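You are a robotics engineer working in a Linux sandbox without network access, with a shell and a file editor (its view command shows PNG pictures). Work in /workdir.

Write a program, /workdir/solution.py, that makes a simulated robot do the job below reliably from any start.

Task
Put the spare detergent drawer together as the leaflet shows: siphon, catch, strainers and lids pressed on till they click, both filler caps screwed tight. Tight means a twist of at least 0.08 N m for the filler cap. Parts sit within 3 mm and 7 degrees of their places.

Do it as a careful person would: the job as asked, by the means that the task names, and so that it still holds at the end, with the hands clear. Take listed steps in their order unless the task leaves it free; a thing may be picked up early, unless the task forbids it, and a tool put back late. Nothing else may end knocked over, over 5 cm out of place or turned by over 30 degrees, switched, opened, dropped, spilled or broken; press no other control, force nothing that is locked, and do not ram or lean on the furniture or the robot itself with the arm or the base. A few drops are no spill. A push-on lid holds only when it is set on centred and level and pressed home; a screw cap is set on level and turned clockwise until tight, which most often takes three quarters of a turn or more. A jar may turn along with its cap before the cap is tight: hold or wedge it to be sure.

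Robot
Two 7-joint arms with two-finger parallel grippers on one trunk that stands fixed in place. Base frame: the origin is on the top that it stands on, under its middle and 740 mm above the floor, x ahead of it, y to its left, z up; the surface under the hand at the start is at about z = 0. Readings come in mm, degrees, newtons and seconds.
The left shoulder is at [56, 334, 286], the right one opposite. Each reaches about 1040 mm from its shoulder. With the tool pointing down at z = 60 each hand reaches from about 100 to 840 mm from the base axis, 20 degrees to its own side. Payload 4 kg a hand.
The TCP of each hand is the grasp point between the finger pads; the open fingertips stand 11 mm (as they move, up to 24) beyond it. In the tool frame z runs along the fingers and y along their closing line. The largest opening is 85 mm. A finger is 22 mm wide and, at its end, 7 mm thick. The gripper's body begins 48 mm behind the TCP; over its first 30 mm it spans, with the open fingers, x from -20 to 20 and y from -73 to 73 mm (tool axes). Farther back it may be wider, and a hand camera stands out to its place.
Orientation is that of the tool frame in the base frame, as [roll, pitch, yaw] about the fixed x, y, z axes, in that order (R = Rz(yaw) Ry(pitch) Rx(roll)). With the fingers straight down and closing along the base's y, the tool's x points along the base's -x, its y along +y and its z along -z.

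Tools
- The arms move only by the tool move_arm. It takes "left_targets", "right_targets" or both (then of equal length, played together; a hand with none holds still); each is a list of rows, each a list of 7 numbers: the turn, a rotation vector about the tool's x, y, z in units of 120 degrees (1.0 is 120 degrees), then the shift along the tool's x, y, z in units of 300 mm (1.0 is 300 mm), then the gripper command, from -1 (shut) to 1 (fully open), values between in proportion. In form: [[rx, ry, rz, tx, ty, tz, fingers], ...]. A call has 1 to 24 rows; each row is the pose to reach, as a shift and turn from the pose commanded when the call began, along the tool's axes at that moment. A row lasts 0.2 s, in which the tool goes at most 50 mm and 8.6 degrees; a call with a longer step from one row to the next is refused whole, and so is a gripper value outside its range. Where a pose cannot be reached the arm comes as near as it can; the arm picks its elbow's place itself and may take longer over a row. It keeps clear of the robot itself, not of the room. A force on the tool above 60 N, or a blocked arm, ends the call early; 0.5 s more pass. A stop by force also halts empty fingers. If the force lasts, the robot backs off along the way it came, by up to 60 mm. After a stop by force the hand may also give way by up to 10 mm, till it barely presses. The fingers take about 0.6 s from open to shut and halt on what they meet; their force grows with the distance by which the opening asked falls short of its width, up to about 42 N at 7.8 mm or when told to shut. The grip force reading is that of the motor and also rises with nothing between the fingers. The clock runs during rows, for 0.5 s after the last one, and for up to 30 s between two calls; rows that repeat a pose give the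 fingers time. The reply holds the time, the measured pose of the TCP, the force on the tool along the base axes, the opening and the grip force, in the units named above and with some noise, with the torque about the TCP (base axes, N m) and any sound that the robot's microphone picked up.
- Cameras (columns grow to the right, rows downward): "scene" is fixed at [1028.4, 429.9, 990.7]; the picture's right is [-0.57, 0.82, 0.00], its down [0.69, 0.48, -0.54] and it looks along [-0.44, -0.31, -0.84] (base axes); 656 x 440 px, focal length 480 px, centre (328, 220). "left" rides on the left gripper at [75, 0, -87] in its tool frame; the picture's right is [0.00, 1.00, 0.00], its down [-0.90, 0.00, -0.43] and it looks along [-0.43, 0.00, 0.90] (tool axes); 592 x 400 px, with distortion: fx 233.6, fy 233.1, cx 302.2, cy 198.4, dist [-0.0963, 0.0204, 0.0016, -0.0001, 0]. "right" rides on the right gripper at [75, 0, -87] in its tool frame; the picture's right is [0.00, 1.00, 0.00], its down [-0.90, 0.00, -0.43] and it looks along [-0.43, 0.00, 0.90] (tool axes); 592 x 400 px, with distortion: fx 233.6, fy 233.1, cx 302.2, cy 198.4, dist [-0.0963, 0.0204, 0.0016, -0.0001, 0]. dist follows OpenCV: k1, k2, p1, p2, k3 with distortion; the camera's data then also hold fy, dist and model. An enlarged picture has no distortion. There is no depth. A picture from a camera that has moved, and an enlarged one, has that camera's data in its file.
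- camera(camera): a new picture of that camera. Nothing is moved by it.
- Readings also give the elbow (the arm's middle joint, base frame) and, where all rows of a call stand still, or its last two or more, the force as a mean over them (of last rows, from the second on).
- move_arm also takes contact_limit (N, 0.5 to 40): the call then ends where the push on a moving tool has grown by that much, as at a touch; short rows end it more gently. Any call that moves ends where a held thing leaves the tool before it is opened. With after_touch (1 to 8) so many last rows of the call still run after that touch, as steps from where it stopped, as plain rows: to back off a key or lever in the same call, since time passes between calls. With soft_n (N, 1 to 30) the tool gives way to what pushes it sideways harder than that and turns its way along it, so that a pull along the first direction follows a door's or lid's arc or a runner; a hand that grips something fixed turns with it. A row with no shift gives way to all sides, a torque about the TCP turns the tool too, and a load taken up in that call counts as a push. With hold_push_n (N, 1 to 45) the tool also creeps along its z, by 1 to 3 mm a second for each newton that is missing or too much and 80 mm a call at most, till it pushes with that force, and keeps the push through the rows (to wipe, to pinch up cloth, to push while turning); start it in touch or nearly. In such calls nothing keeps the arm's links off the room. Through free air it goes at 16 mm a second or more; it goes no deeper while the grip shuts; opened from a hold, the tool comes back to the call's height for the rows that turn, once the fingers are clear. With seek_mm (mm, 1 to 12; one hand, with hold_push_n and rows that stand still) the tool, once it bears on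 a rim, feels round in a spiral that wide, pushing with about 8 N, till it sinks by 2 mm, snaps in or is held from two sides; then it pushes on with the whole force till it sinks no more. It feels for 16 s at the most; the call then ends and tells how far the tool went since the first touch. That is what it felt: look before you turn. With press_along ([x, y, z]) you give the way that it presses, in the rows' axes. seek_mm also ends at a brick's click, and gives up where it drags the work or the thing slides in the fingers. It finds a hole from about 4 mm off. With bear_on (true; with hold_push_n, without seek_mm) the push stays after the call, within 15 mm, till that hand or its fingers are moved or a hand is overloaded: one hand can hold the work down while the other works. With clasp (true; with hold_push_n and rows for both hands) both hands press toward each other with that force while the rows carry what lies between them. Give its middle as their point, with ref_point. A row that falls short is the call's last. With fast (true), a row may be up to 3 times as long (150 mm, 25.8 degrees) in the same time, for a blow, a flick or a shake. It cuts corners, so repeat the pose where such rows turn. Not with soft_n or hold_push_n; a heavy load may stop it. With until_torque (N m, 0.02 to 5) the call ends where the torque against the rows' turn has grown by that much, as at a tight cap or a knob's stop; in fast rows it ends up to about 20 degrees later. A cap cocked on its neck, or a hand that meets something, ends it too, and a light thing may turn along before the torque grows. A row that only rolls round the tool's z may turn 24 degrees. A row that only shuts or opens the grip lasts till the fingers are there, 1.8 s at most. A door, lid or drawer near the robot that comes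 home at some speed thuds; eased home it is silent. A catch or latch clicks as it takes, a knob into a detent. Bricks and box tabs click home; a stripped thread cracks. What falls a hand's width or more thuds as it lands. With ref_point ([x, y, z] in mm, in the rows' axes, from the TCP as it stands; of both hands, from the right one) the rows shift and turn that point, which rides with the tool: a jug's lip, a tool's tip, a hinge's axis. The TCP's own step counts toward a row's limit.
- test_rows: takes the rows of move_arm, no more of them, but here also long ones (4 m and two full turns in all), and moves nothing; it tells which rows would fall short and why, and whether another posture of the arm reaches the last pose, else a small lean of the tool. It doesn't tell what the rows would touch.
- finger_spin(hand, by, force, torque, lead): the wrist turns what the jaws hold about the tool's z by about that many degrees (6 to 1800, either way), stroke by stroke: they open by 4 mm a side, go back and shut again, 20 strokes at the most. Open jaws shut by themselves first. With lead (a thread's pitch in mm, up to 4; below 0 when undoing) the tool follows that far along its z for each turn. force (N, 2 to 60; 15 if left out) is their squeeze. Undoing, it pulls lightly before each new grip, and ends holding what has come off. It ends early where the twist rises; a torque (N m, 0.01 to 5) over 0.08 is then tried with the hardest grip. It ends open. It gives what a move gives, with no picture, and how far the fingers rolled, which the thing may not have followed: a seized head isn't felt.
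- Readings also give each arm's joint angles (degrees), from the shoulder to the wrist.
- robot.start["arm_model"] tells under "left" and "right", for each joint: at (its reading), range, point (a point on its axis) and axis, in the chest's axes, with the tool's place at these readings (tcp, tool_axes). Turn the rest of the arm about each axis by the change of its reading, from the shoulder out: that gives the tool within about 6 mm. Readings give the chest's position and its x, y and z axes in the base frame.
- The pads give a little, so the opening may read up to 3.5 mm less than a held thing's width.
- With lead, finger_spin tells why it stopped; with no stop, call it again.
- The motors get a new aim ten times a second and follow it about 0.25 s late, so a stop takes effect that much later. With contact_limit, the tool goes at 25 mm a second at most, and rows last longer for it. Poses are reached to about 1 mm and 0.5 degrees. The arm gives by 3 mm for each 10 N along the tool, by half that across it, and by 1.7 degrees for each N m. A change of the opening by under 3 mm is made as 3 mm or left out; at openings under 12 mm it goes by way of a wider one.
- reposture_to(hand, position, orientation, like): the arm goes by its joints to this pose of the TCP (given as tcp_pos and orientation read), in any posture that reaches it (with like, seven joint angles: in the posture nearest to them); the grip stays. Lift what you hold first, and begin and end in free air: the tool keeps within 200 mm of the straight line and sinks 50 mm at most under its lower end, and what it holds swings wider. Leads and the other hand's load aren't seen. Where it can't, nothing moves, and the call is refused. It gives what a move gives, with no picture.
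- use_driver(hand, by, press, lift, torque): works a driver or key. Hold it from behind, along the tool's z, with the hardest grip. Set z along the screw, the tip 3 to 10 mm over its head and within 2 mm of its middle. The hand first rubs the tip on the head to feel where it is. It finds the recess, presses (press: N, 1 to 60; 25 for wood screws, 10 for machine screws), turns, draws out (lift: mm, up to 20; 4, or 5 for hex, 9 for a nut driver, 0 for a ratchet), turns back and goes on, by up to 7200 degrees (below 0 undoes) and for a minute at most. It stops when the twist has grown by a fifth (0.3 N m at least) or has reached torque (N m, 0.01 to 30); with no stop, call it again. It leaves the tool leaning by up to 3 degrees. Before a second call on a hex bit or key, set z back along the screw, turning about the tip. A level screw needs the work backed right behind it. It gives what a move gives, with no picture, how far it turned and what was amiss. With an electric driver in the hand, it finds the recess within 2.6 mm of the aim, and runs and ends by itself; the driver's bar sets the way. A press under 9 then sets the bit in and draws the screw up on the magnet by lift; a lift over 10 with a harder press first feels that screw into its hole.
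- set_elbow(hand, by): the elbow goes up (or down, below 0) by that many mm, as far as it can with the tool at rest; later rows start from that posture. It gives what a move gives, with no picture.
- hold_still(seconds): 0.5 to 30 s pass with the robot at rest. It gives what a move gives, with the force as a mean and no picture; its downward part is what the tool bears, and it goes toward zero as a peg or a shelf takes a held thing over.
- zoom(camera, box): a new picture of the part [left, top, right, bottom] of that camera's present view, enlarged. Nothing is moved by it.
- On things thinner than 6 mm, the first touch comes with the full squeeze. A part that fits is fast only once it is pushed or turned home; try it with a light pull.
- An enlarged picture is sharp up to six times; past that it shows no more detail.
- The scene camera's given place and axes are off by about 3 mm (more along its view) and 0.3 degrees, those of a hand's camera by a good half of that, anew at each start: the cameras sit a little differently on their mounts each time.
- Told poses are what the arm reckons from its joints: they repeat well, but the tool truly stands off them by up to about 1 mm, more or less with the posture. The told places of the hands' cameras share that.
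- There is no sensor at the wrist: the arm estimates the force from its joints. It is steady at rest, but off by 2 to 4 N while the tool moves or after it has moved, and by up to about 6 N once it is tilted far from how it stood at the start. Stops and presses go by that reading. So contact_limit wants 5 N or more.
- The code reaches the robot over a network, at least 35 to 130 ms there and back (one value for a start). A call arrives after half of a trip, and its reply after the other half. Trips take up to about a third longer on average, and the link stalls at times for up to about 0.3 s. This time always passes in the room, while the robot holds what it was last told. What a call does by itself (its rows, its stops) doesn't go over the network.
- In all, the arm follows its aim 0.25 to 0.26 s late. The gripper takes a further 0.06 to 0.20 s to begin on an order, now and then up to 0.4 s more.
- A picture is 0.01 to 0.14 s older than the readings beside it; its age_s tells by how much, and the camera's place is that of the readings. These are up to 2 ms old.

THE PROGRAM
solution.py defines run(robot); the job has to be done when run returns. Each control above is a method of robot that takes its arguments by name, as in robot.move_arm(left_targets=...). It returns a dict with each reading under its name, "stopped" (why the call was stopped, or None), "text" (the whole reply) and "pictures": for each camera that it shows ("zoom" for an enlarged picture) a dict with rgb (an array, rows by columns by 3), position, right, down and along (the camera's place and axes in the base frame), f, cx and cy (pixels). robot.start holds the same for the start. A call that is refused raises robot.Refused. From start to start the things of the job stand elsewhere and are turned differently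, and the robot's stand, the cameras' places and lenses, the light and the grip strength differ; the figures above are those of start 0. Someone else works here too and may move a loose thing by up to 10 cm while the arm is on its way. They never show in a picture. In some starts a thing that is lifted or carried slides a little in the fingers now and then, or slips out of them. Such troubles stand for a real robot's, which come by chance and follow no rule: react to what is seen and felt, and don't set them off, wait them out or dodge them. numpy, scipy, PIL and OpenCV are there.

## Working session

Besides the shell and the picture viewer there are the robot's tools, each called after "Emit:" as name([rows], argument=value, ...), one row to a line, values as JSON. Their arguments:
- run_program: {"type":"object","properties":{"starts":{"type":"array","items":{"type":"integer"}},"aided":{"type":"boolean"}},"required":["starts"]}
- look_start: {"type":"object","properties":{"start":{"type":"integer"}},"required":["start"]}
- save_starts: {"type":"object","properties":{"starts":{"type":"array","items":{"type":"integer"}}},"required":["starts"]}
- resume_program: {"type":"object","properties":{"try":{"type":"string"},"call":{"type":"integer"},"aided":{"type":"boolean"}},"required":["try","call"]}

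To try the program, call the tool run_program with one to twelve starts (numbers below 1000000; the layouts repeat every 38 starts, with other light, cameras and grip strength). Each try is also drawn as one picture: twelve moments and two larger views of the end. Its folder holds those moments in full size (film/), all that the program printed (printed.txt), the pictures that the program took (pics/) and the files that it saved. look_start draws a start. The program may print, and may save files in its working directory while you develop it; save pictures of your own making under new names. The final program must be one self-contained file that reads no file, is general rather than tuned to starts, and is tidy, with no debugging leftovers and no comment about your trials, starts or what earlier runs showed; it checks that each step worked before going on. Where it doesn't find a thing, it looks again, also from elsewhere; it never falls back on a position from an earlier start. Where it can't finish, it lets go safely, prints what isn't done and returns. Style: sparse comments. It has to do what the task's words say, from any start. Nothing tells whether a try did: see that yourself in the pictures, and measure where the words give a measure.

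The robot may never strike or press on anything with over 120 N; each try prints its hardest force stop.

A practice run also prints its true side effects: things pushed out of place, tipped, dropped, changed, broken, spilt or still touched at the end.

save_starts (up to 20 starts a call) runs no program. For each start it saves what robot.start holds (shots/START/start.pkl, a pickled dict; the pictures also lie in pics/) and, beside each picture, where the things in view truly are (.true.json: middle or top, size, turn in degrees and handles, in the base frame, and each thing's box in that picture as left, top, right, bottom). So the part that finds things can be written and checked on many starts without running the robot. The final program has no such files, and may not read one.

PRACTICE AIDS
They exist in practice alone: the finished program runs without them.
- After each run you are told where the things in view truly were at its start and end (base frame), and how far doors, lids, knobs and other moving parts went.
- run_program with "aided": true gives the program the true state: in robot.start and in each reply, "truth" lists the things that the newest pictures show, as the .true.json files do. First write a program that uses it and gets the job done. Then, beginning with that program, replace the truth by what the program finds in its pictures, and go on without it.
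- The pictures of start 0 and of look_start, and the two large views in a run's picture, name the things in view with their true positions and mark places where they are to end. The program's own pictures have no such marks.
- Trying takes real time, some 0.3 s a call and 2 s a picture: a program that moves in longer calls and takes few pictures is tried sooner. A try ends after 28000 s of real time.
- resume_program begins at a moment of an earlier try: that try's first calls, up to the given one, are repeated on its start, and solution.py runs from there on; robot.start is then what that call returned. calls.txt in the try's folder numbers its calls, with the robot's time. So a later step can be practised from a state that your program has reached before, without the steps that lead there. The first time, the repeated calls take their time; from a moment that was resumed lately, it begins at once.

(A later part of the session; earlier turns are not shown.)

View /tmp/m.png

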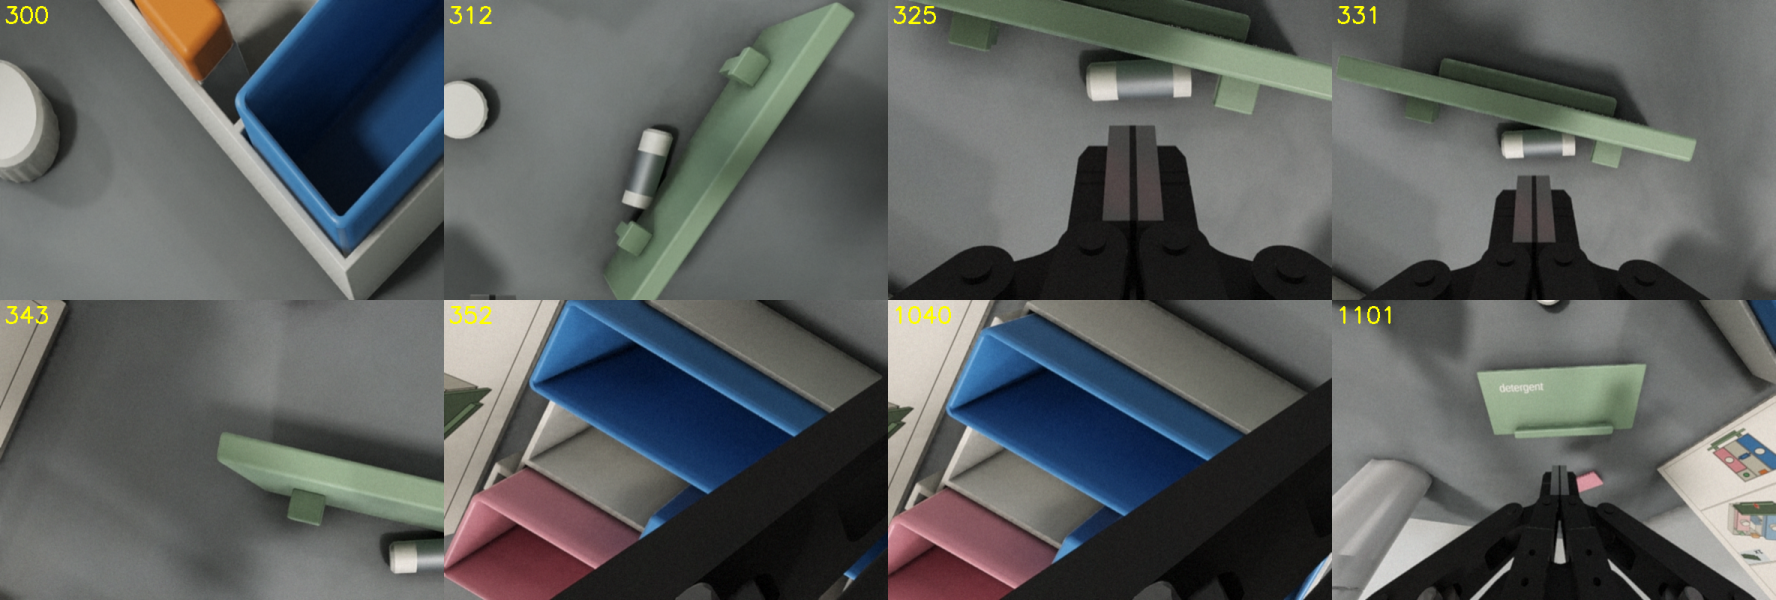

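```bash
cd /workdir && cat > /tmp/a7.py <<'E'
import pickle,glob,numpy as np,re,os
class U(pickle.Unpickler):
    def find_class(s,m,n):
        try: return super().find_class(m,n)
        except Exception: return type(n,(),{})
def load(f): return U(open(f,'rb')).load()[0]
np.set_printoptions(precision=0,suppress=True)
for R in sorted(glob.glob('runs/0[456]*_start*')):
    if R[5:8] not in ('045','046','052','055','056','062','063') or not os.path.exists(R+'/log.txt'): continue
    L=open(R+'/log.txt').read().split('\n')
    S=sorted(glob.glob(R+'/state*.pkl'))
    for i,l in enumerate(L):
        m=re.search(r'TROUBLE the (.*) has slipped from the (\w+) hand',l)
        if not m: continue
        name,h=m.groups(); n=int(re.search(r'#(\d+)',L[i+1]).group(1))
        step=next((x.split()[2] for x in L[:i][::-1] if re.match(r'\s*[\d.]+ #\d+ (take|insert|set_down|hand_over)',x)),'')
        tool=L[i-1].split()[2] if 'left the tool' in L[i-1] else '?'
        after=[f for f in S if int(f[-8:-4])>=n]
        st=load(after[0]); T=next(d for d in st if d.get('name')==h)['T']
        for f in after[1:]:
            d=next(d for d in load(f) if d.get('name')==name)
            if d.get('local') is not None: break
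        else: d=None
        p=d['local'][:3,3] if d else np.zeros(3)
        print(R[5:],name[:12].ljust(12),step.ljust(9),tool[:5],'tool',T[:3,3],'lands',p,'dist %.0f'%np.linalg.norm((p-T[:3,3])[:2]))
E
OPENBLAS_NUM_THREADS=1 python3 /tmp/a7.py
```

```text
052_start495 detergent ta take      move_ tool [260. 310. 166.] lands [269. 351.  25.] dist 43
052_start496 detergent ta take      move_ tool [261.  56. 166.] lands [262.  58.  -0.] dist 2
052_start496 drawer front take      move_ tool [ 550. -394.  174.] lands [ 564. -400.   12.] dist 15
052_start501 drawer front insert    repos tool [ 360. -180.  205.] lands [ 397. -232.   12.] dist 64
052_start503 release catc hand_over repos tool [326. -37. 179.] lands [334. -29.  12.] dist 12
055_start507 powder flap  insert    repos tool [293. 328. 168.] lands [262. 294.  50.] dist 46
055_start507 siphon cap   hand_over repos tool [243.  56. 133.] lands [312. -53.  11.] dist 129
055_start509 drawer front set_down  repos tool [319. -86. 359.] lands [304. -45.  12.] dist 44
055_start512 filler cap o insert    repos tool [ 462. -322.  124.] lands [ 486. -366.    0.] dist 50
055_start515 softener tan take      ? tool [ 271. -227.  166.] lands [ 276. -216.   -0.] dist 13
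056_start509 powder flap  insert    repos tool [289. 304. 168.] lands [274. 256.  71.] dist 51
056_start518 softener tan take      move_ tool [ 224. -125.  166.] lands [ 194. -142.   -0.] dist 34
056_start518 filler cap o insert    repos tool [415. 146. 125.] lands [338. 178.   0.] dist 83
056_start547 release catc hand_over repos tool [172. 118. 169.] lands [-20. 153.   9.] dist 195
056_start547 strainer of  hand_over repos tool [336. 842. 409.] lands [573. 854.   9.] dist 237
056_start547 filler cap o insert    repos tool [322. 169. 125.] lands [345. 155.  16.] dist 28
062_start520 drawer front take      move_ tool [ 430. -290.  174.] lands [ 455. -298.   12.] dist 25
062_start521 detergent ta take      move_ tool [125. 112. 166.] lands [131. 111.   0.] dist 7
062_start522 powder flap  insert    move_ tool [ 259. -338.   93.] lands [ 266. -340.    3.] dist 7
062_start522 siphon cap   insert    repos tool [ 400. -196.  251.] lands [ 443. -245.   11.] dist 65
062_start522 strainer of  hand_over repos tool [ 429. -620.  124.] lands [ 302. -589.    9.] dist 131
062_start526 siphon cap   insert    repos tool [ 473. -253.  202.] lands [ 530. -245.   11.] dist 58
062_start527 drawer front take      move_ tool [ 404. -523.  174.] lands [ 414. -510.    0.] dist 16
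063_start530 drawer front insert    repos tool [265. 161. 191.] lands [273. 118.  12.] dist 44
063_start531 strainer of  set_down  repos tool [239.  34. 143.] lands [224. -69.   9.] dist 103
063_start532 powder flap  insert    repos tool [ 756. -104.  214.] lands [0. 0. 0.] dist 763
063_start533 filler cap o insert    repos tool [ 445. -371.  124.] lands [ 435. -348.   16.] dist 25
063_start534 siphon cap   set_down  repos tool [  72. -178.  142.] lands [ 132. -207.   11.] dist 67
063_start537 strainer of  insert    repos tool [362.  94. 288.] lands [352. 170.   9.] dist 77
063_start537 strainer of  set_down  repos tool [148.  81. 170.] lands [149. 114.   9.] dist 33
063_start539 detergent li insert    repos tool [167. 103. 136.] lands [150. 111.  -0.] dist 19
```

```bash
cd /workdir && cat src/d_arm.py | sed -n 1,90p; sed -n 60,108p src/b_parts.py; sed -n 249,300p src/b_parts.py
```

```text
# ---------------------------------------------------------------- arm kinematics

def spin(axis, radians):
    return Rotation.from_rotvec(np.asarray(radians)[..., None] * axis).as_matrix()


def wrap(degrees):
    return (degrees + 180) % 360 - 180


class Arm:
    """Batch kinematics of one arm, from the model that the robot gives."""

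    def __init__(self, model, chest):
        points, axes = apply(chest, model['point']), unit(np.array(model['axis']) @ chest[:3, :3].T)
        tool = chest @ pose(Rotation.from_matrix(np.array(model['tool_axes']).T).as_matrix(), model['tcp'])
        for j, reading in enumerate(model['at']):
            undo = twisted(np.eye(4), np.r_[0, 0, 0, -np.radians(reading) * axes[j]], points[j])
            points[j + 1:], axes[j + 1:] = apply(undo, points[j + 1:]), axes[j + 1:] @ undo[:3, :3].T
            tool = undo @ tool
        self.points, self.axes, self.tool = points, axes, tool
        self.limits = np.array(model['range'], float)
        self.shoulder = np.r_[points[0, :2], points[1, 2]]
        self.upper, self.fore, self.hand = np.diff([points[1, 2], points[3, 2], points[5, 2], tool[2, 3]])
        self.sense = np.sign(axes.sum(1))

    def forward(self, q):
        """Joint points, joint axes and tool poses for rows of joint angles."""
        q = np.radians(np.atleast_2d(q))
        R, p = np.tile(np.eye(3), (len(q), 1, 1)), np.zeros((len(q), 3))
        points, axes = [], []
        for j in range(7):
            points.append(R @ self.points[j] + p)
            axes.append(R @ self.axes[j])
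            R = R @ spin(self.axes[j], q[:, j])
            p = points[-1] - R @ self.points[j]
        T = np.tile(np.eye(4), (len(q), 1, 1))
        T[:, :3, :3], T[:, :3, 3] = R @ self.tool[:3, :3], R @ self.tool[:3, 3] + p
        return np.stack(points, 1), np.stack(axes, 1), T

    def follow(self, q, T, rounds=4):
        """Joint angles near q that reach the poses T, and whether they do."""
        q = np.array(np.atleast_2d(q), float)
        for k in range(rounds + 1):
            points, axes, now = self.forward(q)
            swing = Rotation.from_matrix(T[..., :3, :3] @ np.swapaxes(now[:, :3, :3], 1, 2)).as_rotvec()
            error = np.c_[(T[..., :3, 3] - now[:, :3, 3]) / 400, swing]
            if k < rounds:
                J = np.concatenate([np.cross(axes, now[:, None, :3, 3] - points) / 400, axes], 2)
                pull = np.linalg.solve(np.swapaxes(J, 1, 2) @ J + 1e-4 * np.eye(6), error[..., None])
                q += np.clip(np.degrees((J @ pull)[..., 0]), -20, 20)
        return q, np.abs(error).max(1) < 0.003

    def postures(self, T, swivel):
        """Elbow-up joint angles for tool poses, the elbow swung aside by swivel degrees."""
        reach = T[:, :3, 3] - self.hand * T[:, :3, 2] - self.shoulder
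        d = np.clip(np.linalg.norm(reach, axis=1), self.upper - self.fore + 1, self.upper + self.fore - 1)
        u = unit(reach)
        up = unit(Z - u * u[:, 2:])
        swivel = np.radians(swivel)[:, None]
        side = np.cos(swivel) * up + np.sin(swivel) * np.cross(u, up)
        lift = np.arccos((self.upper ** 2 + d * d - self.fore ** 2) / (2 * self.upper * d))[:, None]
        bend = np.arccos((d * d - self.upper ** 2 - self.fore ** 2) / (2 * self.upper * self.fore))
        z, x = np.cos(lift) * u + np.sin(lift) * side, np.sin(lift) * u - np.cos(lift) * side
        upper = np.stack([x, np.cross(z, x), z], 2)
        wrist = np.swapaxes(upper @ spin(Y, bend), 1, 2) @ T[:, :3, :3] @ self.tool[:3, :3].T

        def euler(R):
            return np.c_[np.arctan2(R[:, 1, 2], R[:, 0, 2]), np.arccos(np.clip(R[:, 2, 2], -1, 1)),
                         np.arctan2(R[:, 2, 1], -R[:, 2, 0])]

        return wrap(np.degrees(np.c_[euler(upper), bend, euler(wrist)]) * self.sense)

    def links(self, q):
        """Balls round the arm's links, and the tool poses."""
        points, _, T = self.forward(q)
        shoulder, elbow, wrist = points[:, 1], points[:, 3], points[:, 5]
        centres = ([shoulder + t * (elbow - shoulder) for t in np.linspace(0.35, 1, 6)]
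                   + [elbow + t * (wrist - elbow) for t in np.linspace(1 / 6, 1, 6)]
                   + [wrist + d * T[:, :3, 2] for d in (45, 90)])
        return balls(np.stack(centres, 1), [62] * 6 + [54] * 6 + [48] * 2), T

    def room(self, q):
        """Degrees left to the nearest joint limit."""
        return np.minimum(q - self.limits[:, 0], self.limits[:, 1] - q).min(-1)
        R = np.c_[np.cross(way * across, ahead), way * across, ahead]
        tips = middle + (place + offsets[:, None]) * side + (floor + 11 * abs(ahead @ side) - middle @ up) * up
        tools = np.array([pose(R, tip - fingertip(width) * ahead) for tip in tips])
        costs = np.where(gripper_boxes(width + 2).at(tools).gap(shape.boxes) > 0, 0.04 * np.abs(offsets), np.inf)
        for k, tip in enumerate(tips):
            pad = (grid - tip) @ R
            pad = pad[(np.abs(pad[:, 0]) < 9.6) & (pad[:, 2] < -1) & (pad[:, 2] > -36)]
            span = np.linalg.norm(np.ptp(pad, axis=0)) if len(pad) else 0
            costs[k] += 30 / span if span > 5 else np.inf
        if np.isfinite(costs.min()):
            for yaw in yaws:
                yield pose(turn(Z, yaw)) @ tools[costs.argmin()], width, cost + costs.min() + 0.02 * abs(place)


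def chroma(rgb):
    logs = np.log(np.asarray(rgb, np.float32) + 6)
    return logs[..., 0] - logs[..., 1], logs[..., 2] - logs[..., 1]


def hue(angle, full, width):
    """How much pixels, balanced so that the table is grey 100, look like a colour (0 to 1)."""
    c, s = np.float32(np.cos(np.radians(angle))), np.float32(np.sin(np.radians(angle)))

    def likeness(rgb):
        a, b = chroma(rgb)
        along, aside = a * c + b * s, b * c - a * s
        return np.clip(along / full, 0, 1) * np.exp(-(aside / (0.04 + width * np.abs(along))) ** 2)
    return likeness


def pale(bright, warm):
    """Likewise for things that are brighter and warmer than the table but have no colour."""
    def likeness(rgb):
        a, b = chroma(rgb)
        level = np.log(np.asarray(rgb, np.float32).mean(-1) / 100 + 0.01)
        return np.maximum(np.minimum(bright * level + warm * (a - b), 2.5 - np.hypot(a, b) / 0.1), -0.5)
    return likeness


blue, pink, orange, tan = hue(146, 0.45, 0.25), hue(10, 0.3, 0.3), hue(-54, 0.65, 0.3), hue(-64, 0.4, 0.2)
green, pale_green = hue(217, 0.45, 0.2), hue(236, 0.18, 0.25)
white, paper, cream = pale(0.8, 1.5), pale(0.8, 1.6), pale(0.15, 5)


class Grasps:
    """Tool poses in a thing's frame, with their widths and costs."""

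    def __init__(self, rows):
        self.poses, self.widths, self.costs = (np.array(column) for column in zip(*rows))

LIKELY, SURE = 0.2, 0.4  # the worth of a sighting that counts, and of those that settle where a thing is


class Thing:
    """A thing in the room. Its pose is kept relative to what bears it: a hand, another thing or the table.

    A part goes entry mm deep into its seat on its parent, and finds the way in from play mm aside.
    """

    def __init__(self, name, kind, parent=None, seat=(0, 0, 0), entry=0.0, play=(0, 0), joint='loose'):
        self.name, self.kind, self.shape = name, kind, kind.shape
        self.parent, self.seat, self.entry, self.play, self.joint = parent, pose(p=seat), entry, play, joint
        self.is_pourable = kind.is_small and joint != 'screw'  # the tanks stay in once their lids are on
        self.base = self.local = self.gripped = self.sure = self.last_seen = self.content = None
        self.fast, self.tumbled, self.mishaps = False, False, 0
        self.worth = self.trust = 0.0  # how well the last view showed it, and all views since it last moved
        self.glimpses = []  # views of it since it last moved, each with the place where it was seen
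        self.looks, self.hideouts = 0, []  # since it fell: how often it was looked for, and what it may lie in

    @property
    def T(self):
        return self.local if self.base is None else self.base.T @ self.local

    @property
    def known(self):
        return self.local is not None and (not isinstance(self.base, Thing) or self.base.known)

    @property
    def carried(self):
        return self.base.carried if isinstance(self.base, Thing) else self.base is not None

    @property
    def middle(self):
        return apply(self.T, self.shape.middle)

    @property
    def home(self):
        """Where the thing belongs in the finished drawer."""
        return self.T if self.parent is None else self.parent.home @ self.seat

    @property
    def offset(self):
        """Where the part's foot is, seen from its seat."""
        return (inverse(self.home) @ self.T)[:3, 3]

    def distance(self, point):
        """How far a point lies from the thing, seen from above."""
        local = apply(inverse(self.T), point)
        return np.linalg.norm((local - np.clip(local, self.shape.low, self.shape.high))[:2])

    def encloses(self, point):
```

```bash
cd /workdir && cat > /tmp/a1.py <<'E'
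exec(open('/workdir/dev/replay.py').read())
R='runs/063_start532'
job=state(R+'/state0095.pkl')
p=job.parts[0]; print(p.name,p.middle,'\n',p.T)
h=job.hands[0]; a=h.arm; print(a.shoulder,a.upper,a.fore,a.hand,a.limits.T)
print('wallgap',job.room.wall_gap(p.shape.boxes.at(p.T)))
top=p.middle+9*Z
out=unit((top-a.shoulder)*(1,1,0)); yaw=np.degrees(np.arctan2(out[1],out[0]))
for lean in (25,35,45,55,65,75,85):
  for flip in (0,180):
    T=pose(turn(Z,yaw)@turn(Y,180-lean)@turn(Z,flip),top)@pose(p=-(fingertip(0)+4)*Z)
    w=T[:3,3]-a.hand*T[:3,2]; q=a.postures(T[None],np.zeros(1))
    g=gripper_boxes(0).at(T); links=a.links(q)[0]
    print(lean,flip,'wrist dist %.0f'%np.linalg.norm(w-a.shoulder),q,'low',lowest(g),lowest(links),'wall',job.room.wall_gap(g),job.room.postures(h,shifted(T,90*Z)[None],T[None])[0])
E
OPENBLAS_NUM_THREADS=1 python3 /tmp/a1.py; sed -n 1,59p src/b_parts.py; sed -n 160,196p src/b_parts.py
```

```text
# ---------------------------------------------------------------- the gripper and the things (mm)

def fingertip(opening):
    """How far the fingertips stand beyond the TCP."""
    return np.sqrt(57.5 ** 2 - (opening / 2 - 5.7) ** 2) - 33


def pad_spans(opening, play=0.0):
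    tip = fingertip(opening)
    return [(22, (s * opening / 2, s * (opening / 2 + play + thick)), (tip - 38, tip - short))
            for s in (1, -1) for thick, short in ((7, 0), (13.5, 6.5))]


@functools.cache
def finger_shape(opening):
    """What the gripper hides from a camera."""
    tip, y = fingertip(opening), opening / 2
    outline = [(y, tip - 36), (y + 15, tip - 36), (y + 35, tip - 44), (min(y, 8), -58), (73, -70), (73, -97), (8, -97)]
    links = [Solid([(x, s * y, z) for x in (-19, 19) for y, z in outline]) for s in (1, -1)]
    return Shape([block(*span) for span in pad_spans(opening)] + links + [block(46, 70, (-100, -47))], step=20)


@functools.cache
def limb_shape(length):
    return Shape([lathe([(60, -45), (104, -15), (104, length + 15), (60, length + 45)])], step=200)


@functools.cache
def gripper_boxes(opening, play=PLAY):
    """The room that the gripper needs while it opens from a hold, with a safety margin."""
    tip, wide = fingertip(opening), opening + 2 * play
    spans = pad_spans(opening, play) + [
        (31, wide + 30, (tip - 44, tip - 36)), (36, wide + 66, (tip - 56, tip - 43)),
        (40, min(146, wide + 90), (tip - 72, tip - 56)), (40, 146, (-97, tip - 72)), (76, 84, (-185, -78)),
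        ((37, 99), 30, (-125, -81)), ((-57, -30), 36, (-119, -80)), ((33, 80), 92, (-162, -141))]
    return Boxes(*zip(*(block(*span).box for span in spans)), [0.8] * 4 + [1.5, 2, 3, 4, 3, 5, 4, 5])


def pad_shape(opening):
    """The two finger pads, to find the camera's place by."""
    tip, bend = fingertip(opening), np.radians(np.linspace(0, 90, 5))
    outline = np.r_[np.c_[6.2 + 4.7 * np.cos(bend), tip - 4.7 + 4.7 * np.sin(bend)], [[10.9, tip - 37.2]]]
    pads = [Solid([(u * x, s * (opening / 2 + y), z) for x, z in outline for u in (1, -1) for y in (0, 6.6)])
            for s in (1, -1)]
    seams = [(np.array([(10.9, s * (opening / 2 + 1.5), tip - z) for z in (4.7, 37.2)]), X) for s in (1, -1)]
    return Shape(pads, seams, 1)


def holds(shape, zone, across, up, floors, places=(0,), cost=0.0, steepest=60, yaws=(0,)):
    """Grasps that close across a zone, leaning from the up direction, the pads' lowest corner on a floor."""
    low, high = np.array([(-s / 2, s / 2) if np.isscalar(s) else s for s in zone], float).T
    side, middle, width = np.cross(up, across), (low + high) / 2, (high - low) @ np.abs(across)
    grid = np.array(list(itertools.product(*(np.arange(a, b + 0.1) if not n else [(a + b) / 2]
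                                             for a, b, n in zip(low, high, across)))))
    offsets = np.array([0, -2, 2, -4, 4, -6, 6, -8, 8, -10, 10])
    for place, floor, angle, way in itertools.product(places, floors, range(-steepest, steepest + 1, 15), (1, -1)):
        ahead = turn(across, angle) @ -up

def flap_kind():
    shape = Shape([block(38, 22, (0, 4), 1), block(54, 4, (0.5, 40), 0.5), block(24, 12, (40, 64), 1.5)], step=2)
    faces, sides = (22, 12, (41, 63)), (24, 10, (41, 63))
    return Kind(shape, blue, 2, (-Z, (0, -12, 1)), [
        (faces, Y, Z, (44,)), (sides, X, Z, (44,), (0,), 0.3), (sides, X, Y, (-4.5,), (0,), 0.5),
        ((20, 10, (0, 64)), Z, Y, (-1,), (0,), AWKWARD, 30), ((36, 22, (0, 4)), Y, -Z, (-12,), (0,), AWKWARD, 45)])


def catch_kind():
    shape = Shape([block(26, 18, (0, 16), 3), peg(12, 8, 1, -16)], step=1.5)
    long_way, short_way, stem = (26, 12, (3, 13)), (20, 18, (3, 13)), (12, 8, (-15, -3))
    return Kind(shape, orange, 2, (-Y, -X, Z, (0, -3, -1), (-2, 0, -1)), [
        (long_way, X, Z, (1.8,)), (short_way, Y, Z, (1.8,), (0,), 0.3),
        (long_way, X, Y, (-7.5,)), ((8, 8, (-16, 16)), Z, Y, (-7.5,), (0,), 2),
        (short_way, Y, X, (-9,)), (long_way, X, -Z, (-14,)),
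        (stem, X, Y, (-7.5,), (4.5,), 0.5, 30), (stem, Y, X, (-9,), (-4.5,), 1, 0), (stem, X, -Z, (3,), (0,), 0, 0),
        (long_way, X, Y, (0,), (0,), AWKWARD, 15), (short_way, Y, X, (2,), (0,), AWKWARD, 15),
        (stem, X, Y, (-1.5,), (4.5,), AWKWARD, 15)])


def tube_kind(diameter, length, tint, bands=()):
    profile = [(diameter, 0), (diameter, length - 2), (diameter - 4, length)]
    marks = [(circle(diameter, z), None) for z in bands] + [(circle(diameter / 2 - 0.7, 0), -Z)]
    ends = None
    if bands:
        ends = Shape([lathe([profile[0], (diameter, bands[0])]), lathe([(diameter, bands[1])] + profile[1:])])
    line, table = (diameter, 0, (0, length - 2)), 1.5 - diameter / 2
    zones = [(line, X, Z, (length - 17, length - 23), (0,), 0, 30), (line, X, -Z, (-17,), (0,), 0, 30),
             (line, X, Y, (table,), (8 - length / 2, 0, length / 2 - 9)),
             ((12, 12, (0, length)), Z, Y, (table,), (0,), 2),
             (line, X, Y, (-3,), (12 - length / 2, 0, length / 2 - 12), AWKWARD, 15),
             ((12, 12, (0, length)), Z, Y, (-1,), (0,), AWKWARD, 15)]
    mouth = circle(0.75 * diameter, 0), circle(0.2 * diameter, 0)
    return Kind(Shape([lathe(profile)], marks, 1.5), tint, 24, (-Y, -Z, Z), zones, ends, mouth)

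Traceback (most recent call last):
  File "/tmp/a1.py", line 4, in <module>
    p=job.parts[0]; print(p.name,p.middle,'\n',p.T)
                                 ^^^^^^^^
  File "/tmp/all.py", line 524, in middle
    return apply(self.T, self.shape.middle)
  File "/tmp/all.py", line 50, in apply
    return np.asarray(points, float) @ T[:3, :3].T + T[:3, 3]
                                       ~^^^^^^^^
TypeError: 'NoneType' object is not subscriptable
```

```bash
cd /workdir && python3 - <<'E'
s=open('/tmp/a1.py').read()
s=s.replace("p=job.parts[0]; print","p=job.parts[0]; p.put(pose(turn(Z,-138),(1015,231,0))@p.kind.rests[1]); print")
open('/tmp/a1.py','w').write(s)
E
OPENBLAS_NUM_THREADS=1 python3 /tmp/a1.py
```

```text
powder flap [1015.   231.     8.6] 
 [[  -0.7   -0.1   -0.7 1036.3]
 [  -0.7    0.1    0.7  207.3]
 [   0.     1.    -0.1   11.2]
 [   0.     0.     0.     1. ]]
[ 59.9 330.  285.8] 420.7785237210416 314.39471384784304 309.5002184151 [[-175. -126. -175.    2. -175. -117. -175.]
 [ 175.  126.  175.  145.  175.  117.  175.]]
wallgap [171.9]
25 0 wrist dist 818 [[   5.9   84.8    0.     6.    -0.    64.2 -180. ]] low [15.7] [190.2] wall [202.4] [inf]
25 180 wrist dist 818 [[ 5.9 84.8  0.   6.   0.  64.2  0. ]] low [15.7] [190.2] wall [164.] [inf]
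35 0 wrist dist 767 [[   5.9   86.8    0.     6.    -0.    52.2 -180. ]] low [13.7] [172.1] wall [205.2] [inf]
35 180 wrist dist 767 [[ 5.9 86.8  0.   6.   0.  52.2  0. ]] low [13.7] [172.1] wall [189.1] [inf]
45 0 wrist dist 722 [[   5.9   83.     0.    21.9   -0.    30.1 -180. ]] low [11.8] [144.7] wall [207.] [2.1]
45 180 wrist dist 722 [[ 5.9 83.   0.  21.9  0.  30.1 -0. ]] low [11.8] [144.7] wall [207.] [1.]
55 0 wrist dist 688 [[   5.9   78.4    0.    41.9   -0.1    4.7 -179.9]] low [-5.9] [111.6] wall [208.9] [1.8]
55 180 wrist dist 688 [[ 5.9 78.4  0.  41.9  0.1  4.6 -0.1]] low [10.] [111.6] wall [208.9] [1.3]
65 0 wrist dist 666 [[   5.9   79.5    0.    50.7 -180.    15.1   -0. ]] low [-31.] [74.3] wall [210.9] [7.3]
65 180 wrist dist 666 [[   5.9   79.5    0.    50.7  180.    15.1 -180. ]] low [7.6] [74.3] wall [210.9] [7.7]
75 0 wrist dist 659 [[   5.9   83.5    0.    53.1 -180.    31.6   -0. ]] low [-54.8] [33.7] wall [212.9] [inf]
75 180 wrist dist 659 [[   5.9   83.5    0.    53.1  180.    31.6 -180. ]] low [-13.5] [33.8] wall [212.9] [inf]
85 0 wrist dist 668 [[   5.9   89.8    0.    50.  -180.    44.8   -0. ]] low [-76.5] [-8.8] wall [214.9] [inf]
85 180 wrist dist 668 [[   5.9   89.8    0.    50.   180.    44.8 -180. ]] low [-33.8] [-8.8] wall [214.9] [inf]
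```

```bash
cd /workdir && awk '$1>770' runs/063_start530/log.txt | grep -v check_load | cut -c1-140 | head -70; grep -c "work_free" runs/0[456][256]_start*/log.txt runs/063*/log.txt runs/045*/log.txt | grep -v ":0"; sed -n 300,335p src/b_parts.py
```

```text
 771.8    scan left drawer fron:+0.75 d=[-0.6 -1.9 -0. ] a=0
 778.1    fit175 low s=0.75 w=0.71 d=[ 0.1  0.4 -0. ]
 783.6 #566 insert drawer front
 789.1   fit180 check_drawer s=0.71 n=2.24 d=[1. -0.5 0.2] r=[-0.  0.  0.3]
 793.5   #573 cont=18 off [ 0.4  0.2 53.4] F [-1.3  1.2  1.9] M [-0.25, 0.01, 0.25] o 11.9
 793.5   fit183 check_drawer s=0.74 n=2.05 d=[0. -0.3 -0.1] r=[-0.1 0.  0. ]
 796.4   #577 cont=18 off [-0.8  0.2 43.2] F [-2.2  0.   3.9] M [-0.24, -0.45, 0.04] o 11.9
 796.4   TROUBLE the left hand did not arrive: stopped in row 5 (left hand): the force on the tool changed by as much as was asked; the comm
 796.4 #577 recover drawer front
 798.8 #579 insert drawer front
 799.7   fit186 check_drawer s=0.76 n=2.43 d=[-0.2 0.1 0.1] r=[-0. 0. -0.]
 803.9   #585 cont=18 off [ 0.9  0.1 53.4] F [-0.4  0.3  2.3] M [-0.14, 0.05, 0.24] o 11.9
 803.9   fit189 check_drawer s=0.76 n=2.11 d=[0.  0.1 -0.1] r=[-0.1 0. -0. ]
 807.0   #589 cont=18 off [ 0.4  0.4 37.9] F [-1.2  1.   0.2] M [-0.36, -0.06, 0.08] o 11.9
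 807.0   TROUBLE the left hand did not arrive: stopped in row 6 (left hand): the force on the tool changed by as much as was asked; the comm
 807.0 #589 recover drawer front
 809.5 #591 set_down drawer front cost 17 left
 820.5   #594 cont=18 off [325.  211.8  23.7] F [-0.8 -1.1  1.7] M [0.0, 0.06, 0.17] o 11.9
 823.0   #595 cont=6 off [324.4 212.2   2.7] F [-1.9 -0.2  1.8] M [-0.12, -0.02, 0.19] o 11.9
 825.1 #597 take drawer front cost 4 right
 825.1 #597 make_way left
 836.1    scan right drawer fron:+0.65 d=[-1.1 -1.3  0. ] a=1
 842.0    fit190 low s=0.70 w=0.55 d=[ 0.1 -0.1  0. ]
 847.6 #614 insert drawer front
 850.5   #615 reposture_to stopped (right hand): the held thing left the tool {'heard': 'thud'}
 850.5   TROUBLE the drawer front has slipped from the right hand
 850.5 #615 recover drawer front
 850.5 #615 search
 853.7    scan right drawer fron:0.62
 853.7 #622 take drawer front cost 17 right
 853.7 #622 make_way left
 869.0    scan right drawer fron:+0.70 d=[-0.2  0.1  0. ] a=0
 885.9    fit193 low s=0.85 w=0.85 d=[-0.2 -0.   0.1]
 892.3 #644 hand_over drawer front
 914.7   fit198 hand_over drawer front s=0.82 n=0.59 d=[-0.3 -1.1 0.5] r=[0.7 -0.2 -0.3]
 918.0   fit199 hand_over drawer front s=0.75 n=0.47 d=[-0.3 -0.2 -0.1] r=[0. 0. -0.]
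 923.8 #657 insert drawer front
 932.3   fit204 check_drawer s=0.76 n=2.64 d=[-0.9 -0.3 -0.3] r=[-0. -0.  0.1]
 936.7   #664 cont=18 off [ 0.1  0.4 53.5] F [-0.4  0.3  3.1] M [-0.21, 0.1, 0.05] o 11.9
 936.7   fit207 check_drawer s=0.78 n=2.41 d=[0.2 0. -0.4] r=[-0. -0. 0.]
 939.9   #668 cont=18 off [ 0.3  0.4 36.3] F [-1.4  1.4  1.3] M [-0.24, 0.01, 0.14] o 11.9
 939.9   TROUBLE the left hand did not arrive: stopped in row 6 (left hand): the force on the tool changed by as much as was asked; the comm
 939.9 #668 recover drawer front
 942.4 #670 insert drawer front
 943.4   fit210 check_drawer s=0.77 n=2.73 d=[-0.  0.1 -0.2] r=[-0. -0. -0.]
 947.6   #676 cont=18 off [-0.2  0.2 54.1] F [-1.6  1.2  1.6] M [-0.23, -0.1, 0.18] o 11.9
 947.6   fit213 check_drawer s=0.79 n=2.44 d=[-0.1 -0. -0.5] r=[-0. -0.1 0. ]
 950.7   #680 cont=18 off [ 0.3 -0.5 23.4] F [-0.2 -0.5  2.1] M [0.02, 0.11, 0.07] o 11.9
 952.5   #681 cont=6 off [-1.  -0.8 16.5] F [-1.   0.8  2. ] M [-0.17, -0.04, 0.17] o 11.9
 954.1   #682 cont=8 off [-0.6 -0.9 -0.6] F [-1.3  1.4  3. ] M [-0.31, 0.09, 0.05] o 11.9
 956.5   fit214 check_drawer s=0.74 n=3.49 d=[0.2 -0.9 -0.3] r=[-0. -0.  0.3]
 956.5   fit215 insert drawer front s=0.64 n=0.70 d=[-0.1 0.1 -0.2] r=[-1.7 -1.4 -0.1]
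 956.5 #687 withdraw
 958.7 cpu 117.30631724
runs/063_start531/log.txt:19
runs/063_start532/log.txt:12
    def encloses(self, point):
        local = apply(inverse(self.T), point)
        return (self.shape.low < local).all() and (local < self.shape.high).all()

    def put(self, T, base=None):
        self.base, self.local = base, T if base is None else inverse(base.T) @ T

    def forget(self):
        if self.known and (self.trust > SURE or self.last_seen is None):
            self.last_seen = self.middle
        self.base = self.local = None
        self.fast, self.trust = False, 0.0


def the_things():
    """The leaflet, the tray, the wooden block and the parts in the leaflet's order."""
    tray, strainer, cap = Thing('tray', tray_kind()), tube_kind(18, 48, white, (8, 34)), cap_kind()
    sides = (('detergent', 192, blue, (-56.25, 0, 3.8)), ('softener', 140, pink, (56.25, -26.25, 3.8)))
    tanks = [Thing(f'{name} tank', tank_kind(length, tint), tray, seat, 41.2, (0.7, 0.7))
             for name, length, tint, seat in sides]
    lids = [Thing(f'{name} lid', lid_kind(length, tint), tank, (0, 0, 53.5), 6.5, (1.2, 0.5), 'click')
            for (name, length, tint, _), tank in zip(sides, tanks)]
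    return Thing('leaflet', leaflet_kind()), tray, Thing('block', block_kind()), [
        Thing('powder flap', flap_kind(), tray, (0, -10, 3.8), 41.2, (0.5, 0.6)),
        Thing('release catch', catch_kind(), tray, (0, 89, 45), 16, (0.9, 0.8), 'click'),
        Thing('siphon cap', tube_kind(22, 60, green), tray, (56.25, 72.25, 6.2), 31.8, (1.2, 1.2), 'click'),
        *tanks,
        *(Thing(f'strainer of the {tank.name}', strainer, tank, (0, 0, 4.4), 12.1, (1.0, 1.0), 'click')
          for tank in tanks),
        *lids,
        *(Thing(f'filler cap of the {lid.name}', cap, lid, (0, 0, 12.6), 9.9, (0.9, 0.9), 'screw') for lid in lids),
        Thing('drawer front', front_kind(), tray, (0, -117.4, 1), 20.7, (1.0, 0.8))]grep: runs/045*/log.txt: No such file or directory
```

```bash
cd /workdir && cat > /tmp/a8.py <<'E'
exec(open('/workdir/dev/replay.py').read())
import re
res=[]
for R in sorted(glob.glob('runs/06[23]_start*'))[int(sys.argv[1])::2]:
    for l in open(R+'/log.txt'):
        m=re.match(r'\s*([\d.]+) #(\d+) take (.*) cost (\d+)',l)
        if not m or int(m[4])<12 or float(m[1])>1100 or '062_start526' in R: continue
        job=state(f'{R}/state{int(m[2]):04d}.pkl'); p=next(p for p in job.parts if p.name==m[3])
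        if not p.known or p.carried: continue
        c=min(o.cost.min() for o in Planner(job.room,p).takes)
        res.append((c,R[5:],m[2],m[3],p.tumbled))
print(len(res),np.percentile([r[0] for r in res if not r[4]],[50,90,100]))
for r in sorted(res)[-8:]: print('%.1f'%r[0],*r[1:])
E
export OPENBLAS_NUM_THREADS=1; (python3 /tmp/a8.py 0 > /tmp/o0 2>&1 & sleep 3; python3 /tmp/a8.py 1 > /tmp/o1 2>&1; wait); cat /tmp/o0 /tmp/o1; ls dev; cat dev/e17.py 2>/dev/null | head -50
```

```text
55 [2.3 4.5 7. ]
4.5 062_start521 390 strainer of the softener tank False
4.5 062_start519 422 filler cap of the detergent lid False
4.6 063_start533 260 strainer of the detergent tank False
4.6 063_start531 163 siphon cap False
4.6 063_start533 307 strainer of the softener tank False
6.7 062_start523 406 detergent lid False
7.0 062_start527 413 softener lid False
22.0 063_start531 1072 strainer of the detergent tank True
59 [ 2.9  5.6 22.4]
5.1 062_start528 516 filler cap of the softener lid False
5.2 063_start534 161 siphon cap False
5.5 062_start522 569 softener lid False
6.8 062_start547 368 detergent lid False
7.2 063_start537 625 filler cap of the softener lid False
7.7 063_start539 416 softener lid False
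8.3 062_start528 65 powder flap False
22.4 063_start541 135 siphon cap False
base0.py
build.py
cases.py
crops.py
e1.py
e10.py
e11.py
e12.py
e13.py
e14.py
e15.py
e16.py
e17.py
e18.py
e19.py
e2.py
e20.py
e21.py
e22.py
e23.py
e24.py
e25.py
e3.py
e4.py
e5.py
e6.py
e7.py
e8.py
e9.py
epi.py
fails.py
fake.py
fast.py
fuzz.py
head.py
large.py
lib.py
off.py
replay.py
rescan.py
rescore.py
rests.py
setup.py
shot.py
showcase.py
spy.py
sub.py
truth.py
why.py
def run(robot):
    job=Job(robot)
    for hand in job.hands:
        hand.set_fingers(85); hand.feel(shifted(hand.T, max(420 - hand.T[2, 3], 0) * Z)); hand.balance = table_balance(hand.look())
    job.find_large()
    n=job.leaflet.T[:3,1]; print('leaflet',job.leaflet.T[:3,3],n)
    hand=max(job.hands,key=lambda h:-h.arm.shoulder@n)
    q=hand.q.copy()
    az=np.degrees(np.arctan2(n[1],n[0]))
    best=None
    for q1 in range(-170,171,5):
        for q5 in range(-90,91,10):
            for q6 in (-30,-15,15):
              for q7 in range(-170,171,20):
                qq=np.array([q1,-25,0,110,q5,q6,q7],float)
                if abs(q1+az)>12: continue
                T=hand.arm.forward(qq)[2][0]@CAMERA
                c=T[:3,2]@unit(n+0.25*Z)*3-T[2,1]
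                if best is None or c>best[0]: best=c,qq
    goal=best[1]; goal[1]=-50; goal[3]=125
    T=hand.arm.forward(goal)[2][0]; print(hand.name,goal,T[:3,3],job.room.gap(hand,goal[None],job.room.tall()))
    way=job.room.route(hand,goal)
    if way is None:
        goal=best[1].copy(); goal[1]=-25; goal[3]=110; way=job.room.route(hand,goal)
    for p in way: hand.swing(p)
    r=robot.camera(camera=hand.name)
    cv2.imwrite('wall.png',r['pictures'][hand.name]['rgb'][:,:,::-1]); p=r['pictures'][hand.name]; print({k:v for k,v in p.items() if k!='rgb'})
```

```bash
cd /workdir && python3 - <<'E'
exec(open('dev/sub.py').read())
between('src/i_job.py','    def roomier_place(','    def hand_over(','''    def in_the_way(self, part):
        """A loose part that stands close to another one and is easy to take, if there is any."""
        for other in self.parts:
            if other is not part and other.known and other.base is None and other.gripped is None:
                boxes = other.shape.boxes.at(other.T)
                close = boxes.gap(part.shape.boxes.at(part.T), 60.0)[0] < 10 + 0.6 * boxes.beyond(Z[None])[0, 0]
                if close and not Planner(self.room, other).is_cramped():
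                    return other
        return None

    def easier_place(self, part, planner):
        """The twist that takes a part that is hemmed in or far off to where a hand can take it, or else that way."""
        obstacles, choices, random = self.room.obstacles(part), [], np.random.default_rng(planner.failures)
        now, rolls = part.shape.boxes.at(part.T).gap(obstacles)[0], part.kind.turns > 4 and abs(part.T[2, 2]) < 0.5
        for bearing, by, swing in itertools.product(range(0, 360, 20), (14, 28, 50), range(-40, 41, 20)):
            twist = np.r_[by * turn(Z, bearing) @ X, np.radians(swing) * Z]
            poses = np.array([twisted(part.T, share * twist, part.middle) for share in (0.3, 0.65, 1)])
            way = part.shape.boxes.at(poses)
            gaps = np.minimum(way.gap(obstacles, 30.0), self.room.wall_gap(way))
            far = min(np.linalg.norm(part.middle + twist[:3] - hand.arm.shoulder) for hand in self.hands)
            rolls_off = rolls and np.linalg.norm(np.cross(twist[:3], part.T[:3, 2])) > 15
            if gaps.min() > min(now, 0) - 1 and not rolls_off:
                whim = random.uniform(0, 3 * planner.failures)
                choices.append((0.1 * by + 0.1 * abs(swing) - gaps[-1] + 0.5 * max(far - 850, 0) + whim, twist))
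        if not choices:
            raise Trouble(f'the {part.name} is wedged in')
        twists = [twist for _, twist in sorted(choices, key=lambda choice: choice[0])]
        good = (twist for twist in twists[:50:2] if planner.can_take(twisted(part.T, twist, part.middle)))
        return next(good, twists[0])

    def drag(self, part, planner):
        """Drag a part that neither hand can take, with the shut fingertips on top of it."""
        middle, T, twist = part.middle, part.T, self.easier_place(part, planner)
        top = middle + (part.shape.boxes.at(T).beyond(Z[None])[0, 0] - middle[2]) * Z
        tools = [pose(turn(Z, yaw) @ turn(Y, 180 + lean), top) @ pose(p=(7 * np.sign(lean), 0, -fingertip(0) - 4))
                 for yaw in range(0, 360, 20) for lean in (0, -25, 25, -45, 45, -58, 58)]
        touches = Grasps((inverse(T) @ tool, 0, 0.0) for tool in tools)
        offers = [Offers(self.room, hand, part, T, touches, 0.1) for hand in self.hands]
        offer = min(offers, key=lambda offer: offer.cost.min())
        if not feasible([offer]):
            part.forget()
            raise Trouble(f'neither hand can get at the {part.name}')
        hand, i = offer.hand, offer.cost.argmin()
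        tool = T @ offer.turn[i] @ touches.poses[i]

        def has_moved(slack):
            self.scan(hand, hand.look(), [part])
            return not part.known or np.abs(part.middle - middle).max() > slack or np.abs(part.T - T)[:3, 2].max() > 0.15

        self.travel(hand, shifted(tool, offer.rise[i] * Z), offer.q[i], tool)
        hand.grip(0)
        part.tumbled = True
        if not has_moved(4):
            part.glimpses = []
            hand.approach(shifted(tool, 8 * Z))
            hand.feel(shifted(tool, (middle[2] - top[2] - 8) * Z), 2, contact_limit=6)
            hand.feel(twisted(hand.aim, twist, middle), 4, hold_push_n=8, press_along=(-hand.T[2, :3]).tolist())
            self.rise(hand)
            if not has_moved(2):
                raise Trouble(f'the {part.name} does not budge')

''')
sub('src/i_job.py','self.work_free(','self.drag(',
"""        for attempt in range(20):
            spot =""","""        for height in (part.offset[2], part.entry + 2.5) if part.berth else ():
            hand.move(shifted(tool(height), -part.berth * seat[:, 1]), 6, contact_limit=18)
        for attempt in range(20):
            spot =""",
"if failures > 12:","if failures > 12 or part.looks > 90:",
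"""        elif planner.can_take():
            self.follow(part, planner.next_leg(part.carried""","""        elif planner.is_cramped() and not self.vessel_round(part, part.T) and (other := self.in_the_way(part)):
            self.put_aside(other)
        elif planner.can_take():
            self.follow(part, planner.next_leg(part.carried""",
"""        part.fast = False
        self.persist(part, self.toward_table,
                     lambda: part.known and not part.carried and not self.tray.encloses(part.middle))
""","""        part.fast, part.gripped = False, None
        self.persist(part, self.toward_table, lambda: part.gripped is not None and part.known and not part.carried)
""")
sub('src/f_plan.py',"""    def at_seat(self, hand, grasps):""","""    def is_cramped(self):
        return not feasible(self.takes, 12)

    def at_seat(self, hand, grasps):""")
sub('src/b_parts.py',"""and finds the way in from play mm aside.
""","""and finds the way in from play mm aside.
    One that hangs down outside the drawer is lowered berth mm away from it.
""","joint='loose'):","joint='loose', berth=0.0):",
"""        self.name, self.kind, self.shape = name, kind, kind.shape
""","""        self.name, self.kind, self.shape, self.berth = name, kind, kind.shape, berth
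""","20.7, (1.0, 0.8))]","20.7, (1.0, 0.8), berth=4)]")
sub('dev/spy.py',"'work_free',","'drag',","'seat','entry','play','kind'","'seat','entry','play','berth','kind'")
E
awk 'length>120{print FILENAME": "FNR": "length}' src/*.py; grep -n "work_free\|roomier" dev/*.py | cut -c1-120; cat dev/e25.py; cat dev/e24.py; cat rs
```

```text
src/i_job.py: 119: 121
dev/e21.py:27:Job.take=_limit(Job.take); Job.search=_limit(Job.search); Job.work_free=_limit(Job.work_free)
dev/e22.py:27:Job.take=_limit(Job.take); Job.search=_limit(Job.search); Job.work_free=_limit(Job.work_free)
dev/epi.py:11:            if m:=re.search(r' #(\d+) (take|search|recover|insert|hand_over|set_down|withdraw|work_free) ?
dev/epi.py:20:                if last=='work_free': ep=None
_screw2=Job.screw
def screw2(self,hand,cap):
    _screw2(self,hand,cap)
    hand.grip(37.5)
    hand.feel(shifted(hand.aim,-10*Z),2,contact_limit=6)
    self.press(hand,hand.clicks)
    hand.look(); self.rise(hand,74); hand.move(shifted(hand.T,1*Z)); hand.grip(0); hand.move(shifted(hand.T,30*Z),5); hand.look(); log('F',hand.force)
    raise KeyError('end')
Job.screw=screw2
# log the softener lid's true height and every sound
_sg2=Spy.__getattr__; _LASTZ=[None]
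def sg2(self,name):
    f=_sg2(self,name)
    def g(**k):
        r=f(**k)
        if 'heard' in r or 'heard' in r.get('text','').lower(): log('  HEARD',name,r.get('heard'))
        if name=='zoom':
            z=[(t['name'][:14],t['centre'][2],t['tilt'],t['foot_top_z']) for t in r.get('truth',[]) if 'softener' in t['name'] or 'cap' in t['name'] and t['centre'][1]<60 and 'fill' in t['name']]
            if z!=_LASTZ[0]: log('  TRUE',z); _LASTZ[0]=z
        return r
    return g
Spy.__getattr__=sg2
_screw=Job.screw
def screw(self,hand,cap):
    hand.clicks-=1
    return _screw(self,hand,cap)
Job.screw=screw
_ins=Job.insert
def insert(self,part,give):
    _ins(self,part,give)
    if part.fast: raise KeyError('end')
Job.insert=insert
#!/bin/bash
# rs RUN_startN CALL MAXT : build for resuming
printf "_MAXT=$3\n" > /tmp/x.py; python3 dev/build.py dev/spy.py dev/e20.py dev/e16.py /tmp/x.py runs/$1/state$(printf %04d $2).pkl
```

```bash
cd /workdir && python3 - <<'E'
exec(open('dev/sub.py').read())
sub('src/i_job.py',"""        tools = [pose(turn(Z, yaw) @ turn(Y, 180 + lean), top) @ pose(p=(7 * np.sign(lean), 0, -fingertip(0) - 4))
                 for yaw in range(0, 360, 20) for lean in (0, -25, 25, -45, 45, -58, 58)]""",
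"""        tools = [pose(turn(Z, yaw) @ turn(Y, 180 + lean), top + 4 * Z) @ pose(p=(7 * np.sign(lean), 0, -fingertip(0)))
                 for yaw in range(0, 360, 20) for lean in (0, -25, 25, -45, 45, 58)]""",
"np.abs(part.T - T)[:3, 2].max() > 0.15","abs(part.T[2, 2] - T[2, 2]) > 0.15")
E
sed -i 's/Job.work_free/Job.drag/g' dev/e21.py dev/e22.py; awk 'length>120{print FILENAME": "FNR": "length}' src/*.py; cat dev/e22.py; echo ------; cat dev/e23.py; echo -----; cat dev/e16.py
```

```text
# stress: every part is let fall once, near its seat or over a tank or another thing
_rng=np.random.default_rng(); _DROPPED=set(); _WHICH=[_rng.choice([0,0,1,2]),_rng.choice([5,6]),_rng.choice([9,10])]
_ins=Job.insert
def insert(self,p,give):
    hand=p.base
    if p not in _DROPPED and self.parts.index(p) in _WHICH:
        _DROPPED.add(p); _T0[0]=_T[0]
        def tool(h=0.): return shifted(p.home@give.turn[0],h*Z)@inverse(p.local)
        self.travel(hand,tool(give.rise[0]),give.q[0],tool())
        to=(self.tray.middle-p.middle)*(1,1,0)*_rng.uniform(0,1.3)+np.r_[_rng.normal(0,18,2),_rng.uniform(0,40)]
        T=shifted(hand.aim@pose(turn(Z,_rng.normal(0,12))@turn(Y,_rng.normal(0,6))),to)
        q,ok=hand.arm.follow(hand.q,T[None],6)
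        if not ok[0] or self.room.gap(hand,q,self.room.tall()+self.room.other_arm(hand,10))[0]<5: T=hand.aim
        rows=self.hands[0].__class__.rows(hand,T,25,2); k=max(len(rows)-4,0)
        for r in rows[k:]: r[6]=min((hand.opening+8)/42.5-1,1)
        log('DROP',p.name,'from',p.middle,'by',to)
        hand.call('move_arm',**{hand.name+'_targets':rows}); hand.feel(hand.T)
        raise Trouble('still held')
    return _ins(self,p,give)
Job.insert=insert
_T0=[0]; _SKIP=[]; _LIM=1900
def _limit(f):
    def g(self,*a):
        if _T[0]-_T0[0]>_LIM: raise TimeoutError('time')
        return f(self,*a)
    return g
Job.take=_limit(Job.take); Job.search=_limit(Job.search); Job.drag=_limit(Job.drag)
def _next(self): return next((p for p in self.parts if not p.fast and p not in _SKIP and (p.parent is self.tray or p.parent.fast)),None)
Job.next_part=_next
def run(robot):
    job=Job(robot); res=''
    try:
        job.survey()
        while p:=job.next_part():
            if p not in _DROPPED: _T0[0]=_T[0]
            try: job.persist(p,job.toward_seat,lambda:job.next_part() is not p); res+='+' if p.fast else 'o'
            except (Trouble,TimeoutError) as e:
                t=truth_near(p,p.middle if p.known else p.last_seen); res+='F'; _SKIP.append(p); _T0[0]=_T[0]
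                log('FAIL',p.name,e,'TRUE',t and (t['centre'],t['tilt'],t['foot_top_z'])); job.withdraw()
                if 'tank' in p.name and ' of ' not in p.name or res.count('F')>1 or not job.tray.known: break
    except Exception: log(traceback.format_exc()[-900:]); print('CRASH')
    pickle.dump(_ALL,open('truth.pkl','wb')); log('cpu',time.process_time()); print(res)
------
# the softener lid is left unpressed, as if it popped while its cap was screwed on
_press=Job.press
def press(self,hand,clicks):
    if hand.load and hand.load.name=='softener lid': hand.clicks+=1; return True
    return _press(self,hand,clicks)
Job.press=press
_screw=Job.screw
def screw(self,hand,cap):
    if 'softener' in cap.name and not getattr(self,'once',0): self.once=1; hand.clicks-=1
    return _screw(self,hand,cap)
Job.screw=screw
-----
# resume from a state and go on till the tumbled part is in its place
def run(robot):
    job=restore(robot,STATE)
    p=([job.next_part()]+[p for p in job.parts if p.tumbled and not p.fast])[-1]
    try:
        while not p.fast:
            q=job.next_part(); job.persist(q,job.toward_seat,lambda:job.next_part() is not q)
        print('OK',p.name)
    except Exception: log(traceback.format_exc()[-700:]); print('FAIL')
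    pickle.dump(_ALL,open('truth.pkl','wb')); log('cpu',time.process_time())
```

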